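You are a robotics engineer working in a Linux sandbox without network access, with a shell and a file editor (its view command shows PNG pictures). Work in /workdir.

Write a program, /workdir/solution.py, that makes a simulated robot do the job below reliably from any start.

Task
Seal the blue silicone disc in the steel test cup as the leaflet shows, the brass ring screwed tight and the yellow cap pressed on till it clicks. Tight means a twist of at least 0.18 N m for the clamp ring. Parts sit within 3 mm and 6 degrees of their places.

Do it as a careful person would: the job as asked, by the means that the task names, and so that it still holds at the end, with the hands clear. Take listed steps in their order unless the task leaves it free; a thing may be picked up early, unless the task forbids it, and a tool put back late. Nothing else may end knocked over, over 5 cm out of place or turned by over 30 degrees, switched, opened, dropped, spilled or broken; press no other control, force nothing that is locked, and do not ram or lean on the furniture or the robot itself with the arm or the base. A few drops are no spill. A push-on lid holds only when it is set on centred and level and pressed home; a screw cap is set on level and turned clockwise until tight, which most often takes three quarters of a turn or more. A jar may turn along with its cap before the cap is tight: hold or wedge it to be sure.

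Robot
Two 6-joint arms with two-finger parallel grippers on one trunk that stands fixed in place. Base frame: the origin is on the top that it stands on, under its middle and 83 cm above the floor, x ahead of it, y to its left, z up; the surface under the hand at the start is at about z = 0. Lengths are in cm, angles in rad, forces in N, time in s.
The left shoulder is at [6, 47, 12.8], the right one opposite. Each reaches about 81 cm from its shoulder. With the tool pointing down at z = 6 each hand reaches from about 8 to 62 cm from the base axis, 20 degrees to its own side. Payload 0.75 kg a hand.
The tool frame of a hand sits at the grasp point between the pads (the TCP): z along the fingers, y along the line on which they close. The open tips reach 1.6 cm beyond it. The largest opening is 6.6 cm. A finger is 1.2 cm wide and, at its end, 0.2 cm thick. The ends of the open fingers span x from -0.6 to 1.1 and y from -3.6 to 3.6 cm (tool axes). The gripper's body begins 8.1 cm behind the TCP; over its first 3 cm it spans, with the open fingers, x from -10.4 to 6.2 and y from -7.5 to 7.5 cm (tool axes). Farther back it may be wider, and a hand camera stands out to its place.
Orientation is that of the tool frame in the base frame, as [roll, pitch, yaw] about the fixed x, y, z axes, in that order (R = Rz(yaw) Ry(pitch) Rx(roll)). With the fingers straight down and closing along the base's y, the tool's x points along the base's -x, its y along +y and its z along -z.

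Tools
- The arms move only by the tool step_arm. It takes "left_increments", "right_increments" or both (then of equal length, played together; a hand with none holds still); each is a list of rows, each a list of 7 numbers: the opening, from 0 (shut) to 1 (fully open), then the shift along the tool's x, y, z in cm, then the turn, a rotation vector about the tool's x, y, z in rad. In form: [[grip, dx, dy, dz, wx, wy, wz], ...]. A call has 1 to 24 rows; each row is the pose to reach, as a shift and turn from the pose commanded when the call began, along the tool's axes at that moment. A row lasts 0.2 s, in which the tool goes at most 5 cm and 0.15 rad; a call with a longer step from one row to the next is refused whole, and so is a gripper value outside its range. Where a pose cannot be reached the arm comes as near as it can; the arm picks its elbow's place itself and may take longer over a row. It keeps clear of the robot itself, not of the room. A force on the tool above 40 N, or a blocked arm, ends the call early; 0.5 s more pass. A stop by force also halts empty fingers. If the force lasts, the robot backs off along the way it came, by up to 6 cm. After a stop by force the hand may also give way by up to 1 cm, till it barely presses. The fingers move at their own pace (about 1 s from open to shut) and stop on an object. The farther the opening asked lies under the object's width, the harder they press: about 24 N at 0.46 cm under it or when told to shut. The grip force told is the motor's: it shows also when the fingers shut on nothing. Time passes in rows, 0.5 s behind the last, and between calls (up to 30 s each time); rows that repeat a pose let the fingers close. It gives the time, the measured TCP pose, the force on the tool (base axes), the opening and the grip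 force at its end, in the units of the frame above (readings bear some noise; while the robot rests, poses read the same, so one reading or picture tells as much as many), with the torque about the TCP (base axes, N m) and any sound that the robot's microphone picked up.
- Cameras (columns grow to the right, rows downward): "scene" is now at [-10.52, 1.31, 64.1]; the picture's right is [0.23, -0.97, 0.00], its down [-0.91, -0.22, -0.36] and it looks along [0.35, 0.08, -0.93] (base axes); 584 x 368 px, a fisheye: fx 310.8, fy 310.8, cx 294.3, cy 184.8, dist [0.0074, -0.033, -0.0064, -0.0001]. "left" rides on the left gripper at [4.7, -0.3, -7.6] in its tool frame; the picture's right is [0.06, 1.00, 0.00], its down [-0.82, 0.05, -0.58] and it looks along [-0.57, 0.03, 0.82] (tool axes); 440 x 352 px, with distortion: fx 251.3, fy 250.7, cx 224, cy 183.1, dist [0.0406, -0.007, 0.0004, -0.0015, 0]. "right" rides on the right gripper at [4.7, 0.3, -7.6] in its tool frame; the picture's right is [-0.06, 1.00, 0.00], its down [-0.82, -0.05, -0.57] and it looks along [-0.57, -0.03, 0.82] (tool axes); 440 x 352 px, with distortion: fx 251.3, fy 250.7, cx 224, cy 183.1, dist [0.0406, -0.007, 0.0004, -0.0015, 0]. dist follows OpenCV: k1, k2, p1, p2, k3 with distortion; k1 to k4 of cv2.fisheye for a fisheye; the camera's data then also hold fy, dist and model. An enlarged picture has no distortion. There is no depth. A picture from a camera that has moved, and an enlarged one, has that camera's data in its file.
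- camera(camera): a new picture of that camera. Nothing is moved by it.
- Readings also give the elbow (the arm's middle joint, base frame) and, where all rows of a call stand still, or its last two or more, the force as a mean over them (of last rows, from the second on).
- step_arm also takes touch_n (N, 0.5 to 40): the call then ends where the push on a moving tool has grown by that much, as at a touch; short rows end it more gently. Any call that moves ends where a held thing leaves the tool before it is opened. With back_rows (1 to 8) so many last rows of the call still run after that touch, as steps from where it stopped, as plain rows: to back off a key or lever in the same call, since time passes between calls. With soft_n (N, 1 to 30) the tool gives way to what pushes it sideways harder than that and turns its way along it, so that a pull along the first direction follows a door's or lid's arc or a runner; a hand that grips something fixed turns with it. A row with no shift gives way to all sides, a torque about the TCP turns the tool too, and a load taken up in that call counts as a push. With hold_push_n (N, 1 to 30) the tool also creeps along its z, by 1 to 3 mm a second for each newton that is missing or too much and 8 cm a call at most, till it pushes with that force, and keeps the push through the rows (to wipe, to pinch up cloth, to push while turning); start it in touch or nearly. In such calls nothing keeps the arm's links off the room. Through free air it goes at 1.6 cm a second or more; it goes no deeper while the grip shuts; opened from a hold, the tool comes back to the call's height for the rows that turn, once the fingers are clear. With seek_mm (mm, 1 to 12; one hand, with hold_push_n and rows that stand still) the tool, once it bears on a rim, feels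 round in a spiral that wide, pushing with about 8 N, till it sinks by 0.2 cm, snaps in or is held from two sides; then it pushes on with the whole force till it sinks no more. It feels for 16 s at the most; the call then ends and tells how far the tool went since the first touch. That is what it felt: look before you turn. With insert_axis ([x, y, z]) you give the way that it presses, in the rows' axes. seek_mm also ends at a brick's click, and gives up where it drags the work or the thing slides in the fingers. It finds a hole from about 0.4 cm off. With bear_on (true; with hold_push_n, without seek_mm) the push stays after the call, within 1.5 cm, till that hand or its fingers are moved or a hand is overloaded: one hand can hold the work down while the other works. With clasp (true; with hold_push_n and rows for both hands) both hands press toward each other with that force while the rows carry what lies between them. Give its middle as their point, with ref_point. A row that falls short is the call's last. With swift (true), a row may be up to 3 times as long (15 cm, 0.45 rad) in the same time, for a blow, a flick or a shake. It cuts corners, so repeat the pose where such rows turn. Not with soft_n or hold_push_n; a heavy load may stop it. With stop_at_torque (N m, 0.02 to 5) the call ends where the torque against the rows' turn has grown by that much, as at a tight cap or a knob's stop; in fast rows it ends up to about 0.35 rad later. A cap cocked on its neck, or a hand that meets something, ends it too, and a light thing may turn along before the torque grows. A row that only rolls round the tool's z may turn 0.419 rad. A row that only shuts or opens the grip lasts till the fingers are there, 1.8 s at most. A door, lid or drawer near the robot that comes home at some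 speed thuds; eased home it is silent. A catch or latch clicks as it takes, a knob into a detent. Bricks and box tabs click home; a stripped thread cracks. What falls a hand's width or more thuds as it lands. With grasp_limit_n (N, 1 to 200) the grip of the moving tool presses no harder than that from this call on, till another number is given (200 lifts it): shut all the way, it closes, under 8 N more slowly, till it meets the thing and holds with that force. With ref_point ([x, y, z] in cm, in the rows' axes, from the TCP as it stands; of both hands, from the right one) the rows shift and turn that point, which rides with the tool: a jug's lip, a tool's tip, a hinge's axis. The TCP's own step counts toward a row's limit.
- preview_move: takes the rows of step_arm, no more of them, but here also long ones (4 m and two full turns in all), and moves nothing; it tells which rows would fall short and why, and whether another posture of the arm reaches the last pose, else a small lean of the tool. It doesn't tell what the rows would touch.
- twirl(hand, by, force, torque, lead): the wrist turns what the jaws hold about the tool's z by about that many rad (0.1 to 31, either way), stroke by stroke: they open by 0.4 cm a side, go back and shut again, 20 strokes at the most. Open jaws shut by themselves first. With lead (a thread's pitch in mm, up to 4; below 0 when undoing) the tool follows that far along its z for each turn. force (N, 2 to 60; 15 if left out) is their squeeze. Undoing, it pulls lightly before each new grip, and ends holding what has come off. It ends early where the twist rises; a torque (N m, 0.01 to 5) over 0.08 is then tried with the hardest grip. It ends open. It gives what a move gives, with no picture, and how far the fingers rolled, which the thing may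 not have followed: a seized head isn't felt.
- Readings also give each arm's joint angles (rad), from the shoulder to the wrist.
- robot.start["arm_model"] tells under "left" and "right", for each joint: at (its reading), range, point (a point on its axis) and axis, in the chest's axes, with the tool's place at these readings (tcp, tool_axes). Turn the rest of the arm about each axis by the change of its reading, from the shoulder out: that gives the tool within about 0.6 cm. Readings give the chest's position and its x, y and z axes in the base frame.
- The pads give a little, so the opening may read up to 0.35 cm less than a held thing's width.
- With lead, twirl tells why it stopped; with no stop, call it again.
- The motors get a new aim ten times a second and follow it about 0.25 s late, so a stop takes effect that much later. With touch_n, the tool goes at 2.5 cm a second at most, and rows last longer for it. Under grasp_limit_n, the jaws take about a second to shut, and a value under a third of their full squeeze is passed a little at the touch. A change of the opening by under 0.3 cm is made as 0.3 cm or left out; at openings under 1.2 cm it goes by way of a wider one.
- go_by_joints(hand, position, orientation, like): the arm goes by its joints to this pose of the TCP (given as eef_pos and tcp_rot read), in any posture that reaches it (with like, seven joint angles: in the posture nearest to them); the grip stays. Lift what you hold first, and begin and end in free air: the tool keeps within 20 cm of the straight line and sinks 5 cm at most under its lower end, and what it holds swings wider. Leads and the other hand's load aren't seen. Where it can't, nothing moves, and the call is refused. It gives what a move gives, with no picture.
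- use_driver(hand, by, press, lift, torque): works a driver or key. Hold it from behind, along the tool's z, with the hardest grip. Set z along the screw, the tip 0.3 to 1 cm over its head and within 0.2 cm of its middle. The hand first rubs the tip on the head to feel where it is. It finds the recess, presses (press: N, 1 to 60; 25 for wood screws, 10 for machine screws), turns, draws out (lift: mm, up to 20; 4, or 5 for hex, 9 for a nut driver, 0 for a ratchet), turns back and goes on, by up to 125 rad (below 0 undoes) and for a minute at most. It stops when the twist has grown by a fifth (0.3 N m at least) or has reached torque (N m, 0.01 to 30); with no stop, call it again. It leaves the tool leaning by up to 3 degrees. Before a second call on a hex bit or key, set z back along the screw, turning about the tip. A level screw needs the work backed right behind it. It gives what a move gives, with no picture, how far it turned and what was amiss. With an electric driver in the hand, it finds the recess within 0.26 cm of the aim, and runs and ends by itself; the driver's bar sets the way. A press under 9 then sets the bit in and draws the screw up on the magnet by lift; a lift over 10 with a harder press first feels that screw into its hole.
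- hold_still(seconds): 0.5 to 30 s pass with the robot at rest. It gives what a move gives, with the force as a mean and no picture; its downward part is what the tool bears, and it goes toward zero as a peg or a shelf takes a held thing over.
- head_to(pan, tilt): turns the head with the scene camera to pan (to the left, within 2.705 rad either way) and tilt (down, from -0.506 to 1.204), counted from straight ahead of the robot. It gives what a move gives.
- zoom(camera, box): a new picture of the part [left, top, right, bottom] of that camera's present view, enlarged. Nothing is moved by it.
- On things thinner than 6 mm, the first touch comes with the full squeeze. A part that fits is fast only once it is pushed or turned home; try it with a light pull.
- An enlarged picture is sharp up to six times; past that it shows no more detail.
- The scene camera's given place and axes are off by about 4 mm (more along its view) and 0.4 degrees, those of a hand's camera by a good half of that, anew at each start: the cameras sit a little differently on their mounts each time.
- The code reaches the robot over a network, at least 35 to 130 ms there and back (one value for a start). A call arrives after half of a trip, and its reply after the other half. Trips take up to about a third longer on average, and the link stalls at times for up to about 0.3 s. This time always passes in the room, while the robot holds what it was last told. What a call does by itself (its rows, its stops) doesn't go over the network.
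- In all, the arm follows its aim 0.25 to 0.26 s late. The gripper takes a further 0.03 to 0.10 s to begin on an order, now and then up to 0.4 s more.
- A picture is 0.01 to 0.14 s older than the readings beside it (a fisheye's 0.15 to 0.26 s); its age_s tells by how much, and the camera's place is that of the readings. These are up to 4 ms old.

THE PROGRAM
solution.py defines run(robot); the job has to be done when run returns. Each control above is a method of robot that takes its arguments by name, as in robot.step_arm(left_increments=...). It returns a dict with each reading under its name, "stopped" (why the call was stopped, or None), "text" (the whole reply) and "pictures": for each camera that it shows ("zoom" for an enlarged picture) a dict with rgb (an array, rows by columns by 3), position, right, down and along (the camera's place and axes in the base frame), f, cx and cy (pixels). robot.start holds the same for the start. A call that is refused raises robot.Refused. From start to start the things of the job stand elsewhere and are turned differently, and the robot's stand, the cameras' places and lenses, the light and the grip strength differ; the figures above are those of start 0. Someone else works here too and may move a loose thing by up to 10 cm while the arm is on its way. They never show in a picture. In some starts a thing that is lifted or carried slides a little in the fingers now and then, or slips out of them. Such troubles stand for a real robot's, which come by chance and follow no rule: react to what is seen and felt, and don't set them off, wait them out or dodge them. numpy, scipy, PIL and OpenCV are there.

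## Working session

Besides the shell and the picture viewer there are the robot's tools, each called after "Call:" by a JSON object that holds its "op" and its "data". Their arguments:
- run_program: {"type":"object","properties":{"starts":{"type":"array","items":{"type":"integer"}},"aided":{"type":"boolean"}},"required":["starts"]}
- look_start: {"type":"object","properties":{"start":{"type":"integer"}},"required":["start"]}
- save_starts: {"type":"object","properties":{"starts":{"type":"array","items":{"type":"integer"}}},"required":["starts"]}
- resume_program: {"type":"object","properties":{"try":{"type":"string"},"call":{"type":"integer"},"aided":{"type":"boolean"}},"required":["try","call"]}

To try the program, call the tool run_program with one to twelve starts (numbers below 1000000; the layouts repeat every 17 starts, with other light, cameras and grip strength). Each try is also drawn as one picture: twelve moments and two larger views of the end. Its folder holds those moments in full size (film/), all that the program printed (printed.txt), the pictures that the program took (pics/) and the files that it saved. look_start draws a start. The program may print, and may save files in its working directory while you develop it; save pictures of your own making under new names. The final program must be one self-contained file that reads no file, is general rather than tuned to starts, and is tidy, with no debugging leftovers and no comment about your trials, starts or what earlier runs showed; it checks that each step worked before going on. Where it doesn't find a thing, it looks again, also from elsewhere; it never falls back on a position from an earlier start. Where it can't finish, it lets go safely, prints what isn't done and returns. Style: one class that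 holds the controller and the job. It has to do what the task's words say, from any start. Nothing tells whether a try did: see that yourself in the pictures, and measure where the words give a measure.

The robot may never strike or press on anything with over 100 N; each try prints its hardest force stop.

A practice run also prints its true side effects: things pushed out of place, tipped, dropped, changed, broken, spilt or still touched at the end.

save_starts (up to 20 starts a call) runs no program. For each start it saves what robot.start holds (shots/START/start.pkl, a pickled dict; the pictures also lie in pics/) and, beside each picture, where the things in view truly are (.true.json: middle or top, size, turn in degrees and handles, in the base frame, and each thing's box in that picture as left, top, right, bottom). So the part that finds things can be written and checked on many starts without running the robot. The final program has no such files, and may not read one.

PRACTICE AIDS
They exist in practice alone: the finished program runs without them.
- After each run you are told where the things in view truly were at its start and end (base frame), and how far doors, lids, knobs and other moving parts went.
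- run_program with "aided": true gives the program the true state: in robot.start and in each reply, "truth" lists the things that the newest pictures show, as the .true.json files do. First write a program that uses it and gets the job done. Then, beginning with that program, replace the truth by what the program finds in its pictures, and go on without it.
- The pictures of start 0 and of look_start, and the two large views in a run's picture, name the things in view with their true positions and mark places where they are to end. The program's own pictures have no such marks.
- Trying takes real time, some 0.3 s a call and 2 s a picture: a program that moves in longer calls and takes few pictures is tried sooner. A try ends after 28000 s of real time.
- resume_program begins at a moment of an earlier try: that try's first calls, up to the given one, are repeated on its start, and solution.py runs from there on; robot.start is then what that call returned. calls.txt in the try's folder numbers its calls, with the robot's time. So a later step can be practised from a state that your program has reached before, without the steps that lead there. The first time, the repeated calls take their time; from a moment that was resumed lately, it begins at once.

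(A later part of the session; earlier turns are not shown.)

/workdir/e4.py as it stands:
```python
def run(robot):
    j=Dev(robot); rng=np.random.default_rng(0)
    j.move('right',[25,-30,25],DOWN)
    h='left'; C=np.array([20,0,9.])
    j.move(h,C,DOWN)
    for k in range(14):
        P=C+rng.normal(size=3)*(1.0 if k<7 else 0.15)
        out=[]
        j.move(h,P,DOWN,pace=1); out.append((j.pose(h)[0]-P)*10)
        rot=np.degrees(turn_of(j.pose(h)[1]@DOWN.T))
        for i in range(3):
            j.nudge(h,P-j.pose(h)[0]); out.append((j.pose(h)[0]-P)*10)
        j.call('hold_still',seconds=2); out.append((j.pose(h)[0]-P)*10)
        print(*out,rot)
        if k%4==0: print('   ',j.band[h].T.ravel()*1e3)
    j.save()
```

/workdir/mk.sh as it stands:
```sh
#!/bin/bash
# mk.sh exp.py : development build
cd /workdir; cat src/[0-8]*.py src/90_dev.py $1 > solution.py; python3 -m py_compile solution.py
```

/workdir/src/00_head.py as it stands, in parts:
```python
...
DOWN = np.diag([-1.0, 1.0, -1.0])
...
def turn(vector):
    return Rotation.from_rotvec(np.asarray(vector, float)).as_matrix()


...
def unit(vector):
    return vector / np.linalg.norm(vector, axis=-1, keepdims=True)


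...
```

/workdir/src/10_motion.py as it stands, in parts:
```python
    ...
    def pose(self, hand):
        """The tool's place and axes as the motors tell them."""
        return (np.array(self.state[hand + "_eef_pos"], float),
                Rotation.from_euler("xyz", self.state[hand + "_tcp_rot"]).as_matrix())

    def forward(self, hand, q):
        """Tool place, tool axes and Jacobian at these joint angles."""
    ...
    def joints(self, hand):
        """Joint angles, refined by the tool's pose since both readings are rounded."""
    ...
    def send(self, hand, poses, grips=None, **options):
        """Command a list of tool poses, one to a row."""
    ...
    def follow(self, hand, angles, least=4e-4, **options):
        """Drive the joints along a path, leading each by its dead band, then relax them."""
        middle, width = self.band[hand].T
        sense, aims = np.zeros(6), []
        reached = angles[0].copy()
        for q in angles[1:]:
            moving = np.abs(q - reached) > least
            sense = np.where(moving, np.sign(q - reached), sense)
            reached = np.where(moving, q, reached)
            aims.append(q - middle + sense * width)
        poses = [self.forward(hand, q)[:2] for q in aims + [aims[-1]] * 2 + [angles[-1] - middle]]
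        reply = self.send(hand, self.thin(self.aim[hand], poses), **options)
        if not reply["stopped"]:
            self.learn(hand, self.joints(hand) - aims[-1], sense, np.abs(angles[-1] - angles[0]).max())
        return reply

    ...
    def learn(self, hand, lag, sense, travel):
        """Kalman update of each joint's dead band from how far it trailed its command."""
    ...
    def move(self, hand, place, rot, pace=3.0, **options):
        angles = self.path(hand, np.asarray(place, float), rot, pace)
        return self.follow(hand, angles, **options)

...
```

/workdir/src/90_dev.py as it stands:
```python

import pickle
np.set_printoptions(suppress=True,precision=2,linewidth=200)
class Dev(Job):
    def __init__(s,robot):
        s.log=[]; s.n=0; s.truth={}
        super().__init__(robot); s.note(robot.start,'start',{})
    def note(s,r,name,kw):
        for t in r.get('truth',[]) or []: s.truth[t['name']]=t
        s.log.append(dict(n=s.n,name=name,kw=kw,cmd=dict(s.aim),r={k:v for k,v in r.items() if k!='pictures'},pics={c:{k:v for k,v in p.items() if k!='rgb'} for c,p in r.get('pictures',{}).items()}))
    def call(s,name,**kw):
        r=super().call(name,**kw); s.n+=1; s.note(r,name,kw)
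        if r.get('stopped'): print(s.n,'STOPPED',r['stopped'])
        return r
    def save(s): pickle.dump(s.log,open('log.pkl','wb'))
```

```bash
cd /workdir; cut -d']' -f1,2 $(ls -d runs/* | tail -1)/printed.txt | pr -3 -t -w 170
```

```text
0 1.5 [ 0.   -0.23  0.04] [0.  0.  0.1			 1 3.0 [-0.08 -2.17  3.31] [-0.2  0.8  0.1		  2 3.0 [-0.02	1.2  -1.33] [ 0.1 -0.3 -0.2
0 3.0 [ 0.06 -0.   -0.34] [ 0.	-0.1  0.1		 1 6.0 [ 0.25  0.16 -0.27] [-0.1 -0.1  0.		  2 6.0 [-0.08 -4.18  7.39] [-0.5  1.8 -0.1
0 4.5 [-0. -0.	0.] [0. 0. 0.				 1 9.0 [ 0.2   2.62 -4.07] [ 0.2 -1.  -0.1		  2 9.0 [0.14 0.16 0.42] [-0.1	0.1 -0.2
0 6.0 [ 0.2  -0.07  0.11] [-0.1	 0.   0.		 1 12.0 [0.1  1.72 5.38] [-0.5	1.5 -2.4		  2 12.0 [0.16 2.59 1.15] [-0.2	 0.4 -1.6
0 7.5 [ 0.25  0.16 -0.27] [-0.1 -0.1  0.		 1 15.0 [ 0.16	1.65 -2.44] [ 0.1 -0.6 -0.1		  2 15.0 [ 0.76 -2.41  7.16] [-0.9  1.7 -0.9
0 9.0 [ 2.2  -0.22 -0.32] [-1.	-0.4  0.2		 1 18.0 [-0.29	2.92 -2.51] [ 0.3 -0.5 -0.7		  2 18.0 [-0.	 0.23 -0.04] [ 0.   0.	-0.1
0 10.5 [ 0.14 -0.29  0.49] [-0.1  0.1  0.		 1 21.0 [-1.	3.39  1.54] [ 0.3  0.7 -2.1		  2 21.0 [0.14 3.15 3.67] [-0.4	 1.1 -2.6
0 12.0 [ 2.78  0.71 -0.17] [-1.3 -0.4 -0.3		 1 24.0 [0.61 6.12 4.17] [-0.7	1.3 -4.2		  2 24.0 [-1.47 -0.7   4.96] [ 0.3  1.5 -1.1
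0 13.5 [ 2.14 -0.45  0.06] [-1.	 -0.3  0.2		 1 27.0 [ 0.18	0.68 -1.14] [ 0.  -0.3	0.		  2 27.0 [-0.12 -0.23  0.72] [ 0.   0.2 -0.1
0 15.0 [ 0.84 -0.27  0.11] [-0.4 -0.1  0.1		 1 30.0 [-0.65	4.71 -4.48] [ 0.6 -0.9 -1.		  2 30.0 [0.06 1.39 3.17] [-0.3	 0.9 -1.6
0 13.5 [ 0.14 -0.29  0.49] [-0.1  0.1  0.		 1 27.0 [ 0.08 -0.29  0.84] [-0.1  0.2 -0.1		  2 27.0 [ 1.69 -2.32  4.26] [-1.1  0.8 -0.1
0 12.0 [ 0.06  0.23 -0.38] [ 0.	 -0.1  0.		 1 24.0 [ 0.22 -0.81  1.37] [-0.2  0.3	0.		  2 24.0 [ 0.06 -0.   -0.34] [ 0.  -0.1	 0.1
0 10.5 [ 0.25  0.16 -0.27] [-0.1 -0.1  0.		 1 21.0 [ 0.04	0.97 -1.64] [ 0.1 -0.4	0.		  2 21.0 [ 0.02 -1.01 -2.44] [ 0.2 -0.7	 1.2
0 9.0 [-0. -0.	0.] [0. 0. 0.				 1 18.0 [ 0.63 -2.15  2.93] [-0.5  0.6	0.2		  2 18.0 [-0.12 -0.91  0.84] [0.  0.2 0.2
0 7.5 [ 0.   -0.23  0.04] [0.  0.  0.1			 1 15.0 [ 0.73	1.97 -3.32] [-0.1 -0.9	0.		  2 15.0 [ -0.96   5.39 -11.5 ] [ 1.3 -2.7  0.7
0 6.0 [-0.06 -0.23  0.38] [0.  0.1 0.			 1 12.0 [-0.02 -1.95  2.93] [-0.2  0.7	0.1		  2 12.0 [-0.18 -0.68  1.14] [0.  0.3 0.
0 4.5 [-0.25 -0.16  0.27] [0.1 0.1 0.			 1 9.0 [ 0.02  3.5  -6.93] [ 0.5 -1.7  0.3		  2 9.0 [ 0.55 -3.48 -1.38] [-0.1 -0.6	2.1
0 3.0 [-0.2   0.07 -0.11] [0.1 0.  0.			 1 6.0 [ 0.2  -1.43  0.34] [-0.1  0.   0.6		  2 6.0 [ 0.04 -0.16 -1.45] [ 0.1 -0.4	0.5
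0 1.5 [-2.9  -0.71  0.85] [1.3 0.6 0.1			 1 3.0 [-0.26 -3.08  4.49] [-0.2  1.1  0.2		  2 3.0 [ 0.82	2.49 -5.22] [ 0.  -1.4	0.3
0 0.0 [-0.2  -0.16 -0.08] [0.1 0.  0.1			 1 0.0 [ 0.35 -6.33  2.73] [-0.3  0.4  2.3		  2 0.0 [-0.14	0.07 -0.46] [ 0.1 -0.1	0.1
0 -1.5 [-0.84  0.04 -0.07] [0.4 0.1 0.			 1 -3.0 [ 0.06 -0.45 -0.27] [ 0.  -0.1	0.3		  2 -3.0 [-0.43 -2.23 -2.1 ] [ 0.4 -0.6	 1.7
0 -3.0 [-3.43 -0.51  0.17] [1.6 0.5 0.2			 1 -6.0 [-0.29 -2.3  -1.64] [ 0.3 -0.5	1.6		  2 -6.0 [-0.76	 4.   -7.42] [ 0.9 -1.7	 0.2
0 -4.5 [-0.2   0.07 -0.11] [0.1 0.  0.			 1 -9.0 [ 0.06 -4.35 -3.37] [ 0.3 -1.1	3.1		  2 -9.0 [ 0.25 -3.7   0.37] [-0.1 -0.1	 1.7
0 -6.0 [-0.39 -0.09 -0.19] [0.2 0.  0.1			 1 -12.0 [ 0.02 -3.02  1.63] [-0.1  0.3	 1.		  2 -12.0 [ 0.59  1.58 -3.7 ] [ 0.  -1.	  0.3
0 -7.5 [-3.24 -0.58  0.28] [1.5 0.5 0.2			 1 -15.0 [ 0.57 -4.9  -0.01] [-0.2 -0.3	 2.4		  2 -15.0 [ 0.12  0.23 -0.72] [ 0.  -0.2  0.1
0 -9.0 [-0.39  0.13 -0.23] [0.2 0.  0.			 1 -18.0 [-0.2	-2.2   0.26] [0.1 0.  1.		  2 -18.0 [ 0.1	 -3.34 -1.27] [ 0.1 -0.5  2.
0 -7.5 [-0.2   0.07 -0.11] [0.1 0.  0.			 1 -15.0 [-0.02	 0.52 -1.22] [ 0.1 -0.3	 0.1		  2 -15.0 [-0.14 -0.16 -0.42] [ 0.1 -0.1  0.2
0 -6.0 [ 0.   -0.23  0.04] [0.	0.  0.1			 1 -12.0 [ 0.14 -0.29  0.49] [-0.1  0.1	 0.		  2 -12.0 [-0.08  3.21 -5.06] [ 0.4 -1.2 -0.1
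0 -4.5 [-0.2   0.07 -0.11] [0.1 0.  0.			 1 -9.0 [ 0.02 -0.97  1.29] [-0.1  0.3	0.1		  2 -9.0 [-0.12 -0.45  0.76] [0.  0.2 0.
0 -3.0 [ 0.12  0.45 -0.76] [ 0.	 -0.2  0.		 1 -6.0 [ 0.	1.56 -4.  ] [ 0.3 -1.	0.4		  2 -6.0 [ 0.04	 1.2  -1.68] [ 0.1 -0.4 -0.1
0 -1.5 [ 0.06  0.23 -0.38] [ 0.	 -0.1  0.		 1 -3.0 [ 0.04 -0.81  2.4 ] [-0.2  0.6 -0.3		  2 -3.0 [0.14 1.56 3.93] [-0.4	 1.1 -1.9
0 0.0 [-0.    0.23 -0.04] [ 0.	 0.  -0.1		 1 0.0 [ 0.12  0.68 -0.8 ] [ 0.	 -0.2 -0.1		  2 0.0 [-0.08	0.1   2.94] [-0.2  0.8 -0.9
```

```bash
cd /workdir; cat > e7.py <<'E'
def run(robot):
    j=Dev(robot); rng=np.random.default_rng(0)
    h='left'; C=np.array([22,20,12.])
    j.move(h,C,DOWN); j.move(h,C+[0,0,-1],DOWN)
    p,R=j.aim[h]
    def show(tag):
        Jm=j.forward(h,j.joints(h))[2].copy(); Jm[:3]/=100
        print(tag,(j.pose(h)[0]-p)*10,Jm.T@np.r_[j.state[h+'_force'],j.state[h+'_wrist_torque']])
    t=unit(np.array([27,16,0.]))
    for k in list(range(0,10))+list(range(8,-8,-1)):
        j.send(h,[(p+t*0.03*k,R)]*14); show(f't {k*0.3:.1f}')
    j.send(h,[(p+[0,0,.4],R)]+[(p,R)]*3)
    for k in list(range(0,14))+list(range(12,-3,-1)):
        j.send(h,[(p,turn([0,0,k*1e-3])@R)]*14); show(f'yaw {k}')
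    j.save()
E
./mk.sh e7.py
```

```text
(no output)
```

Call:
{"op": "run_program", "data": {"starts": [1]}}

```text
start 1: the program ran to its end; ended at 191 s after 58 calls; force stops 0; side effects: none; picture: runs/009_start1/film.png
truly, at the start (base frame, cm): test cup middle [22.9, -5.2, 2.2], turned -177.0 degrees; desiccant capsule middle [30.1, 24.3, 1.8], turned -97.0 degrees; flat gasket middle [22.6, 25.2, 1.7], turned -97.0 degrees; silicone disc middle [21.6, 17.3, 1.7], turned -97.0 degrees; flat gasket middle [29.1, 16.4, 1.7], turned -97.0 degrees; slip ring middle [21.5, -15.6, 2.0], turned -97.0 degrees; clamp ring middle [27.8, -20.3, 2.0], turned -98.0 degrees; dust cap middle [14.8, -29.0, 1.0], turned -149.0 degrees; parts board middle [25.1, 20.9, 0.9], turned -97.0 degrees; parts board middle [24.0, -19.9, 0.9], turned -97.0 degrees; table sign middle [54.0, 28.0, 5.5], turned -174.0 degrees; leaflet middle [67.3, -6.1, 13.3], turned -102.0 degrees; sealed pad case middle [32.2, -42.5, 1.6], turned -86.0 degrees; sealed button tin middle [23.5, -42.5, 1.7], turned -97.0 degrees; parts board middle [27.0, -42.5, 0.4], turned -90.0 degrees; wiring chart middle [65.0, 42.7, 17.6], turned 180.0 degrees
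truly, at the end (base frame, cm): test cup middle [22.9, -5.2, 2.2], turned -177.0 degrees; desiccant capsule middle [30.1, 24.3, 1.8], turned -97.0 degrees; flat gasket middle [22.6, 25.2, 1.7], turned -97.0 degrees; silicone disc middle [21.6, 17.3, 1.7], turned -97.0 degrees; flat gasket middle [29.1, 16.4, 1.7], turned -97.0 degrees; slip ring middle [21.5, -15.6, 2.0], turned -97.0 degrees; clamp ring middle [27.8, -20.3, 2.0], turned -98.0 degrees; dust cap middle [14.8, -29.0, 1.0], turned -149.0 degrees; parts board middle [25.1, 20.9, 0.9], turned -97.0 degrees; parts board middle [24.0, -19.9, 0.9], turned -97.0 degrees; table sign middle [54.0, 28.0, 5.5], turned -174.0 degrees; leaflet middle [67.3, -6.1, 13.3], turned -102.0 degrees; sealed pad case middle [32.2, -42.5, 1.6], turned -86.0 degrees; sealed button tin middle [23.5, -42.5, 1.7], turned -97.0 degrees; parts board middle [27.0, -42.5, 0.4], turned -90.0 degrees; rubber strip middle [35.0, 60.0, 1.9], turned 180.0 degrees
2 -0.27 -0.01]
t 0.6 [1.05 1.15 0.22] [-0.14 -0.26 -0.41 -0.11 -0.12 -0.  ]
t 0.3 [0.95 0.95 0.32] [-0.33  0.34  0.71 -0.26  0.24 -0.07]
t 0.0 [0.85 0.85 0.42] [-0.16 -0.1  -0.19 -0.14 -0.1  -0.07]
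t -0.3 [0.85 0.65 0.52] [-0.05  0.26  0.59 -0.07  0.22 -0.06]
t -0.6 [0.85 0.65 0.62] [-0.09  0.31  0.73 -0.13  0.24 -0.09]
t -0.9 [0.75 0.45 0.82] [ 0.19  0.22  0.72  0.05  0.31 -0.07]
t -1.2 [0.75 0.25 0.92] [-0.11  0.2   0.34 -0.13  0.05 -0.07]
t -1.5 [-0.05 -0.35  0.82] [-0.58 -0.04  0.41 -0.36  0.23 -0.06]
t -1.8 [-0.25 -0.45  0.72] [-0.48 -0.01 -0.77 -0.31 -0.41 -0.07]
t -2.1 [-0.65 -0.85  0.82] [-0.36  0.05  0.2  -0.26  0.14 -0.06]
yaw 0 [-0.65 -0.85  0.82] [-0.11  0.03  0.39  0.    0.3   0.04]
yaw 1 [-0.65 -0.85  0.72] [-0.04  0.02  0.14  0.02  0.15  0.05]
yaw 2 [-0.55 -0.85  0.72] [-0.18  0.14  0.21 -0.06  0.09  0.02]
yaw 3 [-0.45 -0.85  0.72] [ 0.03 -0.16  0.48  0.13  0.43  0.11]
yaw 4 [-0.35 -0.95  0.72] [ 0.1  -0.13  0.34  0.1   0.32  0.07]
yaw 5 [-1.05 -1.25  0.72] [ 0.11  0.16 -0.16 -0.   -0.21 -0.01]
yaw 6 [-0.85 -1.15  0.72] [ 0.25 -0.    0.22  0.13  0.16  0.02]
yaw 7 [-0.65 -1.05  0.62] [ 0.48 -0.01  0.3   0.23  0.17 -0.01]
yaw 8 [-0.65 -0.95  0.62] [ 0.19 -0.04 -0.1   0.04 -0.05 -0.04]
yaw 9 [-0.55 -0.85  0.52] [ 0.14  0.2   0.22 -0.01  0.01 -0.06]
yaw 10 [-0.85 -1.05  0.62] [ 0.47  0.12  0.52  0.22  0.27 -0.06]
yaw 11 [-0.75 -1.15  0.62] [ 0.26 -0.13  0.48  0.07  0.38 -0.03]
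yaw 12 [-0.75 -1.15  0.72] [ 0.19 -0.21  0.18  0.05  0.23 -0.04]
yaw 13 [-0.45 -0.55  0.72] [-0.05 -0.37  0.09 -0.05  0.32 -0.05]
yaw 12 [-0.45 -0.65  0.62] [ 0.11 -0.03  0.09  0.03  0.1  -0.03]
yaw 11 [-0.55 -0.65  0.82] [ 0.08  0.06  0.11  0.06 -0.05 -0.01]
yaw 10 [-0.55 -0.65  0.92] [ 0.03  0.13  0.39  0.01  0.14 -0.02]
yaw 9 [-0.55 -0.75  0.92] [-0.01  0.31  0.15 -0.06 -0.14 -0.07]
yaw 8 [-0.55 -0.75  0.92] [ 0.12 -0.02 -0.07  0.01  0.03 -0.05]
yaw 7 [-0.55 -0.75  0.92] [ 0.06 -0.14 -0.27  0.02 -0.07 -0.01]
yaw 6 [-0.55 -0.85  0.82] [-0.14 -0.01 -0.12 -0.08 -0.01 -0.01]
yaw 5 [-0.55 -0.85  0.92] [0.14 0.07 0.18 0.18 0.05 0.08]
yaw 4 [-0.35 -0.95  0.82] [ 0.39 -0.19 -0.81  0.33 -0.33  0.08]
yaw 3 [-0.35 -0.85  0.72] [ 0.03 -0.27 -0.77  0.14 -0.31  0.08]
yaw 2 [-0.35 -0.65  0.62] [-0.1   0.34  0.11  0.04 -0.06  0.07]
yaw 1 [-0.35 -0.55  0.62] [ 0.06  0.05 -0.5   0.15 -0.31  0.09]
yaw 0 [-0.25 -0.25  0.22] [-0.02  0.08 -0.23  0.1  -0.16  0.1 ]
yaw -1 [-0.15 -0.25  0.22] [-0.05  0.07 -0.1   0.07 -0.09  0.08]
yaw -2 [-0.15 -0.15  0.22] [ 0.12 -0.13 -0.28  0.17 -0.1   0.09]
```

```bash
cd /workdir; head -28 $(ls -d runs/* | tail -1)/printed.txt
```

```text
t 0.0 [-0.95  1.75 -1.98] [-0.34  1.03  1.12 -0.21  0.04 -0.03]
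t 0.3 [-0.85  1.55 -1.58] [ 0.18  0.5  -0.1   0.17 -0.34 -0.  ]
t 0.6 [-0.35  1.35 -1.38] [-0.03  0.45  0.69  0.04  0.27  0.04]
t 0.9 [-0.15  1.15 -0.98] [ 0.19  0.48  0.33  0.18 -0.07  0.04]
t 1.2 [-0.25  1.05 -0.58] [ 0.12  0.31  0.05  0.16 -0.11  0.05]
t 1.5 [-0.05  1.05 -0.38] [ 0.21  0.35 -0.07  0.2  -0.19  0.06]
t 1.8 [ 0.15  0.95 -0.18] [ 0.17  0.45  0.05  0.13 -0.19  0.04]
t 2.1 [0.55 0.55 0.02] [ 0.03  0.23 -0.12  0.13 -0.15  0.07]
t 2.4 [0.75 0.55 0.02] [ 0.36 -0.44 -1.31  0.3  -0.55  0.06]
t 2.7 [0.95 0.65 0.02] [ 0.29 -0.15 -0.46  0.26 -0.16  0.06]
t 2.4 [1.05 0.75 0.02] [ 0.2   0.03 -0.33  0.21 -0.22  0.1 ]
t 2.1 [1.05 0.85 0.02] [ 0.01 -0.33 -1.25  0.08 -0.59  0.04]
t 1.8 [1.05 1.15 0.02] [ 0.09  0.23 -0.4   0.1  -0.35  0.03]
t 1.5 [1.05 1.25 0.02] [ 0.23  0.01 -0.79  0.17 -0.49  0.04]
t 1.2 [1.05 1.25 0.12] [-0.16  0.16 -0.03 -0.06 -0.07 -0.02]
t 0.9 [1.05 1.25 0.12] [-0.06  0.27 -0.19 -0.02 -0.27 -0.01]
t 0.6 [1.05 1.15 0.22] [-0.14 -0.26 -0.41 -0.11 -0.12 -0.  ]
t 0.3 [0.95 0.95 0.32] [-0.33  0.34  0.71 -0.26  0.24 -0.07]
t 0.0 [0.85 0.85 0.42] [-0.16 -0.1  -0.19 -0.14 -0.1  -0.07]
t -0.3 [0.85 0.65 0.52] [-0.05  0.26  0.59 -0.07  0.22 -0.06]
t -0.6 [0.85 0.65 0.62] [-0.09  0.31  0.73 -0.13  0.24 -0.09]
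t -0.9 [0.75 0.45 0.82] [ 0.19  0.22  0.72  0.05  0.31 -0.07]
t -1.2 [0.75 0.25 0.92] [-0.11  0.2   0.34 -0.13  0.05 -0.07]
t -1.5 [-0.05 -0.35  0.82] [-0.58 -0.04  0.41 -0.36  0.23 -0.06]
t -1.8 [-0.25 -0.45  0.72] [-0.48 -0.01 -0.77 -0.31 -0.41 -0.07]
t -2.1 [-0.65 -0.85  0.82] [-0.36  0.05  0.2  -0.26  0.14 -0.06]
yaw 0 [-0.65 -0.85  0.82] [-0.11  0.03  0.39  0.    0.3   0.04]
yaw 1 [-0.65 -0.85  0.72] [-0.04  0.02  0.14  0.02  0.15  0.05]
```

```bash
cd /workdir; python3 - <<'E'
s=open('src/10_motion.py').read()
s=s.replace("""        poses = [self.forward(hand, q)[:2] for q in aims + [aims[-1]] * 2 + [angles[-1] - middle]]
""","""        rest = angles[-1] - middle
        rows = np.array(aims + [aims[-1]] * 2 + [rest] * 2)
        rows[:-1, 5] += 0.014 * (-1.0) ** np.arange(len(rows) - 1)[::-1]
        poses = [self.forward(hand, q)[:2] for q in rows]
""").replace("self.learn(hand, self.joints(hand) - aims[-1], sense,","self.learn(hand, self.joints(hand) - aims[-1], sense * [1, 1, 1, 1, 1, 0],")
open('src/10_motion.py','w').write(s)
E
./mk.sh e4.py
```

```text
(no output)
```

Call:
{"op": "run_program", "data": {"starts": [5]}}

```text
start 5: the program ran to its end; ended at 140 s after 72 calls; force stops 0; side effects: none; picture: runs/010_start5/film.png
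truly, at the start (base frame, cm): test cup middle [17.4, 2.8, 2.2], turned -23.0 degrees; desiccant capsule middle [28.4, 25.8, 1.8], turned -78.0 degrees; flat gasket middle [21.1, 24.3, 1.7], turned -78.0 degrees; silicone disc middle [22.8, 16.4, 1.7], turned -78.0 degrees; flat gasket middle [30.1, 18.0, 1.7], turned -78.0 degrees; slip ring middle [22.8, -13.9, 2.0], turned -123.0 degrees; clamp ring middle [29.5, -29.3, 1.6], turned 22.0 degrees; dust cap middle [13.7, -24.9, 1.1], turned 28.0 degrees; parts board middle [24.9, 21.0, 0.9], turned -78.0 degrees; parts board middle [23.1, -18.9, 0.9], turned -123.0 degrees; table sign middle [54.0, 28.0, 5.5], turned -174.0 degrees; wiring chart middle [65.0, 42.7, 17.6], turned 180.0 degrees; sealed pad case middle [32.2, -42.5, 1.6], turned -86.0 degrees; parts board middle [27.0, -42.5, 0.4], turned -90.0 degrees; rubber strip middle [35.0, 60.0, 1.9], turned 180.0 degrees; sealed button tin middle [23.5, -42.5, 1.7], turned -97.0 degrees
truly, at the end (base frame, cm): test cup middle [17.4, 2.8, 2.2], turned -23.0 degrees; desiccant capsule middle [28.4, 25.8, 1.8], turned -78.0 degrees; flat gasket middle [21.1, 24.3, 1.7], turned -78.0 degrees; silicone disc middle [22.8, 16.4, 1.7], turned -78.0 degrees; flat gasket middle [30.1, 18.0, 1.7], turned -78.0 degrees; slip ring middle [22.8, -13.9, 2.0], turned -123.0 degrees; clamp ring middle [29.5, -29.3, 1.6], turned 22.0 degrees; dust cap middle [13.7, -24.9, 1.1], turned 28.0 degrees; parts board middle [23.1, -18.9, 0.9], turned -123.0 degrees; parts board middle [24.9, 21.0, 0.9], turned -78.0 degrees; sealed button tin middle [23.5, -42.5, 1.7], turned -97.0 degrees; sealed pad case middle [32.2, -42.5, 1.6], turned -86.0 degrees; parts board middle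 [27.0, -42.5, 0.4], turned -90.0 degrees; sixth island drawer middle [8.2, -16.0, -17.1], slid to 0.0 (shut 0.0, open 36.0); table sign middle [54.0, 28.0, 5.5], turned -174.0 degrees
truly, parts that move: sixth island drawer slides from 0 (shut) to 360 (open) mm: 0 at the start, 0 to 0 on the way, 0 at the end
[ 0.14 -0.18  2.8 ] [0.04 1.12 1.2 ] [ 0.54  0.22 -0.8 ] [-0.06  0.32  0.1 ] [-0.06  0.32  0.1 ] [-0.21 -0.    0.21]
    [ 0.3   8.87 -3.31 -8.58 -0.69  0.    5.63 13.3  13.67  4.    4.82  5.5 ]
[-0.35 -0.54 -0.82] [-0.05  3.06 -2.32] [-0.45  0.56  0.28] [-0.35  0.66  0.08] [-0.35  0.56  0.28] [-0.02 -0.    0.09]
[-0.64  1.13 -0.56] [ 0.86 -0.67  0.84] [ 0.46  0.63 -0.46] [ 0.26 -0.97  0.14] [ 0.26 -0.87  0.24] [0.38 0.12 0.15]
[ 0.05  0.83 -0.61] [ 1.55 -1.27 -0.11] [-0.15  2.13 -0.11] [0.95 0.73 0.09] [ 0.65 -0.57  0.29] [0.21 0.   0.38]
[-0.65 -0.01 -0.44] [2.75 0.79 0.06] [-0.85  0.29 -0.04] [-0.65 -1.11  0.06] [-0.55 -1.11  0.26] [ 0.21 -0.17  0.32]
    [  0.93  10.44   1.29 -12.03   3.32   0.     3.49  12.     6.61   4.5    4.11   5.5 ]
[-0.38 -1.76 -0.14] [-1.28  0.54 -0.64] [ 0.32  0.34 -0.24] [0.72 0.44 0.56] [0.82 0.24 0.76] [-0.38 -0.    0.38]
[-0.72 -0.53  0.69] [ 0.48 -0.03  0.69] [ 0.68 -0.23  0.19] [0.58 0.97 0.19] [0.58 0.87 0.29] [-0.21 -0.    0.21]
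[-1.05  1.4  -0.43] [ 0.85 -1.   -0.23] [ 1.25 -0.7  -0.63] [ 0.65 -0.2   0.27] [ 0.65 -0.2   0.37] [0.09 0.23 0.32]
[-0.06  0.56  0.12] [0.14 0.06 0.42] [ 0.34 -0.24  0.42] [ 0.64  0.16 -0.98] [ 0.64  0.16 -0.78] [0.26 0.12 0.32]
    [ 0.74 10.13  1.29 -8.32 -0.08  0.    5.14 13.21  7.39  3.84  7.09  5.5 ]
[ 0.38 -0.41  0.27] [-0.02  0.29 -0.03] [ 0.18 -0.31  0.27] [ 0.48 -0.31  0.27] [ 0.48 -0.31  0.27] [-0.09 -0.17  0.32]
[ 1.01  0.81 -1.56] [ 0.91 -1.79  0.64] [0.01 0.71 1.34] [ 0.51 -0.19 -0.96] [ 0.41 -0.09 -0.86] [0.32 0.12 0.26]
[-0.61 -0.62  0.27] [-0.41  0.08  0.27] [0.39 0.18 0.07] [-0.01  0.98  0.17] [-0.01  0.88  0.37] [-0.09 -0.    0.09]
[ 0.78 -0.21  0.32] [-0.02  0.59 -0.68] [ 0.28  1.69 -0.68] [ 0.38  1.19 -0.48] [ 0.38  1.19 -0.28] [-0.09 -0.    0.44]
    [ 0.03  9.77  2.04 -8.99 -1.32  0.    5.17 12.45  6.66  4.04  7.49  5.5 ]
[-0.14  1.09  0.43] [ 0.86 -0.91  0.33] [ 0.46 -1.11 -0.17] [ 0.96 -0.91  0.43] [ 0.86 -0.91  0.53] [0.38 0.12 0.32]
```

```bash
cd /workdir && ls && cat src/00_head.py src/10_motion.py src/90_dev.py mk.sh
```

```text
__pycache__
a1.py
base.py
e1.py
e2.py
e3.py
e4.py
e5.py
e6.py
e7.py
g1.py
g2.py
kin.py
mk.sh
mont.py
pics
runs
shots
solution.py
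src
start0
tab.py
vis.py
import cv2
import numpy as np
from scipy.optimize import least_squares
from scipy.spatial.transform import Rotation

HANDS = ("left", "right")
JOINTS = [0, 1, 3, 4, 5, 6]
UP = np.array([0.0, 0.0, 1.0])
DOWN = np.diag([-1.0, 1.0, -1.0])
FRICTION = np.array([6.0, 16.0, 14.0, 5.0, 5.0, 5.5]) * 1e-3


def turn(vector):
    return Rotation.from_rotvec(np.asarray(vector, float)).as_matrix()


def turn_of(matrix):
    return Rotation.from_matrix(matrix).as_rotvec()


def unit(vector):
    return vector / np.linalg.norm(vector, axis=-1, keepdims=True)


class Job:
    def __init__(self, robot):
        self.robot = robot
        self.state = robot.start
        self.model = robot.start["arm_model"]
        self.chest = np.array(robot.start["chest position"], float)
        self.grip = {h: 1.0 for h in HANDS}
        self.aim = {h: self.pose(h) for h in HANDS}
        # per joint: the middle and the half width of its dead band, and their covariance
        self.band = {h: np.stack([np.zeros(6), FRICTION], 1) for h in HANDS}
        self.band_cov = {h: np.array([np.diag([1e-4, (w / 3) ** 2]) for w in FRICTION]) for h in HANDS}

    # ------------------------------------------------------------ kinematics

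    def call(self, name, **arguments):
        reply = getattr(self.robot, name)(**arguments)
        if "left_eef_pos" in reply:
            self.state = reply
        return reply

    def pose(self, hand):
        """The tool's place and axes as the motors tell them."""
        return (np.array(self.state[hand + "_eef_pos"], float),
                Rotation.from_euler("xyz", self.state[hand + "_tcp_rot"]).as_matrix())

    def forward(self, hand, q):
        """Tool place, tool axes and Jacobian at these joint angles."""
        model = self.model[hand]
        rot, shift, axes, points = np.eye(3), self.chest.copy(), [], []
        for angle, j in zip(q, JOINTS):
            axis, point = unit(np.array(model["axis"][j])), np.array(model["point"][j])
            axes.append(rot @ axis)
            points.append(rot @ point + shift)
            step = cv2.Rodrigues(axis * (angle - model["at"][j]))[0]
            shift, rot = rot @ (point - step @ point) + shift, rot @ step
        place = rot @ model["tcp"] + shift
        jacobian = np.vstack([np.cross(axes, place - np.array(points)).T, np.array(axes).T])
        return place, rot @ np.array(model["tool_axes"]).T, jacobian

    def inverse(self, hand, place, rot, q):
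        """Joint angles near q for a tool pose, or None where it is out of reach."""
        limits = np.array(self.model[hand]["range"])[JOINTS]
        q = np.array(q, float)
        for _ in range(40):
            at, axes, jacobian = self.forward(hand, q)
            change = np.linalg.lstsq(jacobian, np.r_[place - at, turn_of(rot @ axes.T)], rcond=None)[0]
            size = np.abs(change).max()
            if size < 1e-5:
                return q
            q = np.clip(q + change * min(1.0, 0.3 / size), limits[:, 0], limits[:, 1])
        return None

    def joints(self, hand):
        """Joint angles, refined by the tool's pose since both readings are rounded."""
        q = np.array(self.state[hand + "_joint angles"])[JOINTS]
        place, rot = self.pose(hand)
        at, axes, jacobian = self.forward(hand, q)
        weight = np.array([200.0] * 3 + [1500.0] * 3)
        miss = np.r_[place - at, turn_of(rot @ axes.T)] * weight
        system = np.vstack([jacobian * weight[:, None], 1500.0 * np.eye(6)])
        return q + np.linalg.lstsq(system, np.r_[miss, np.zeros(6)], rcond=None)[0]

    # ---------------------------------------------------------------- motion

    def send(self, hand, poses, grips=None, **options):
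        """Command a list of tool poses, one to a row."""
        grips = [self.grip[hand]] * len(poses) if grips is None else grips
        for first in range(0, len(poses), 24):
            place, rot = self.aim[hand]
            part = list(zip(poses[first:first + 24], grips[first:first + 24]))
            rows = [[float(v) for v in (grip, *(rot.T @ (p - place)), *turn_of(rot.T @ r))]
                    for (p, r), grip in part]
            reply = self.call("step_arm", **{hand + "_increments": rows}, **options)
            self.aim[hand], self.grip[hand] = part[-1]
            if reply["stopped"]:
                self.lost_aim(hand)
                break
        return reply

    def lost_aim(self, hand):
        """After a stop or a built-in routine the commanded pose is known only roughly."""
        self.aim[hand] = self.forward(hand, self.joints(hand) - self.band[hand][:, 0])[:2]
        self.band_cov[hand][:, 0, 0] += 4e-4

    def path(self, hand, place, rot, pace):
        """Joint angles along the straight way to a pose, easing in and out."""
        q = self.joints(hand)
        start, axes = self.forward(hand, q)[:2]
        swing = turn_of(rot @ axes.T)
        count = int(np.ceil(1.5 * max(np.linalg.norm(place - start) / pace, np.linalg.norm(swing) / 0.12, 0.1)))
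        angles = [q]
        for share in np.arange(1, count + 1) / count:
            share = share * share * (3 - 2 * share)
            q = self.inverse(hand, start + share * (place - start), turn(share * swing) @ axes, q)
            if q is None:
                return None
            angles.append(q)
        return np.array(angles)

    def follow(self, hand, angles, least=4e-4, **options):
        """Drive the joints along a path, leading each by its dead band, then relax them."""
        middle, width = self.band[hand].T
        sense, aims = np.zeros(6), []
        reached = angles[0].copy()
        for q in angles[1:]:
            moving = np.abs(q - reached) > least
            sense = np.where(moving, np.sign(q - reached), sense)
            reached = np.where(moving, q, reached)
            aims.append(q - middle + sense * width)
        rest = angles[-1] - middle
        rows = np.array(aims + [aims[-1]] * 2 + [rest] * 2)
        rows[:-1, 5] += 0.014 * (-1.0) ** np.arange(len(rows) - 1)[::-1]
        poses = [self.forward(hand, q)[:2] for q in rows]
        reply = self.send(hand, self.thin(self.aim[hand], poses), **options)
        if not reply["stopped"]:
            self.learn(hand, self.joints(hand) - aims[-1], sense * [1, 1, 1, 1, 1, 0], np.abs(angles[-1] - angles[0]).max())
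        return reply

    @staticmethod
    def thin(start, poses):
        """Split steps that are too long for one row."""
        result = []
        for place, rot in poses:
            swing = turn_of(rot @ start[1].T)
            count = int(max(np.linalg.norm(place - start[0]) / 4.8, np.linalg.norm(swing) / 0.145)) + 1
            result += [(start[0] + (place - start[0]) * k / count, turn(swing * k / count) @ start[1])
                       for k in range(1, count + 1)]
            start = place, rot
        return result

    def learn(self, hand, lag, sense, travel):
        """Kalman update of each joint's dead band from how far it trailed its command."""
        for j in range(6):
            cov = self.band_cov[hand][j]
            cov += np.diag([(0.02 * travel) ** 2 + 3e-7, (0.005 * travel) ** 2 + 1e-7])
            if sense[j]:
                row = np.array([1.0, -sense[j]])
                gain = cov @ row / (row @ cov @ row + 6e-7)
                self.band[hand][j] += gain * (lag[j] - row @ self.band[hand][j])
                cov -= np.outer(gain, row @ cov)
        self.band[hand][:, 1] = np.clip(self.band[hand][:, 1], 0.3 * FRICTION, 2.5 * FRICTION)

    def move(self, hand, place, rot, pace=3.0, **options):
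        angles = self.path(hand, np.asarray(place, float), rot, pace)
        return self.follow(hand, angles, **options)

    def nudge(self, hand, shift):
        """A small shift by the first three joints alone, which leaves the wrist at rest."""
        q = self.joints(hand)
        change = np.linalg.solve(self.forward(hand, q)[2][:3, :3], shift)
        return self.follow(hand, np.array([q, q + np.r_[change, 0, 0, 0]]))

import pickle
np.set_printoptions(suppress=True,precision=2,linewidth=200)
class Dev(Job):
    def __init__(s,robot):
        s.log=[]; s.n=0; s.truth={}
        super().__init__(robot); s.note(robot.start,'start',{})
    def note(s,r,name,kw):
        for t in r.get('truth',[]) or []: s.truth[t['name']]=t
        s.log.append(dict(n=s.n,name=name,kw=kw,cmd=dict(s.aim),r={k:v for k,v in r.items() if k!='pictures'},pics={c:{k:v for k,v in p.items() if k!='rgb'} for c,p in r.get('pictures',{}).items()}))
    def call(s,name,**kw):
        r=super().call(name,**kw); s.n+=1; s.note(r,name,kw)
        if r.get('stopped'): print(s.n,'STOPPED',r['stopped'])
        return r
    def save(s): pickle.dump(s.log,open('log.pkl','wb'))
#!/bin/bash
# mk.sh exp.py : development build
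cd /workdir; cat src/[0-8]*.py src/90_dev.py $1 > solution.py; python3 -m py_compile solution.py
```

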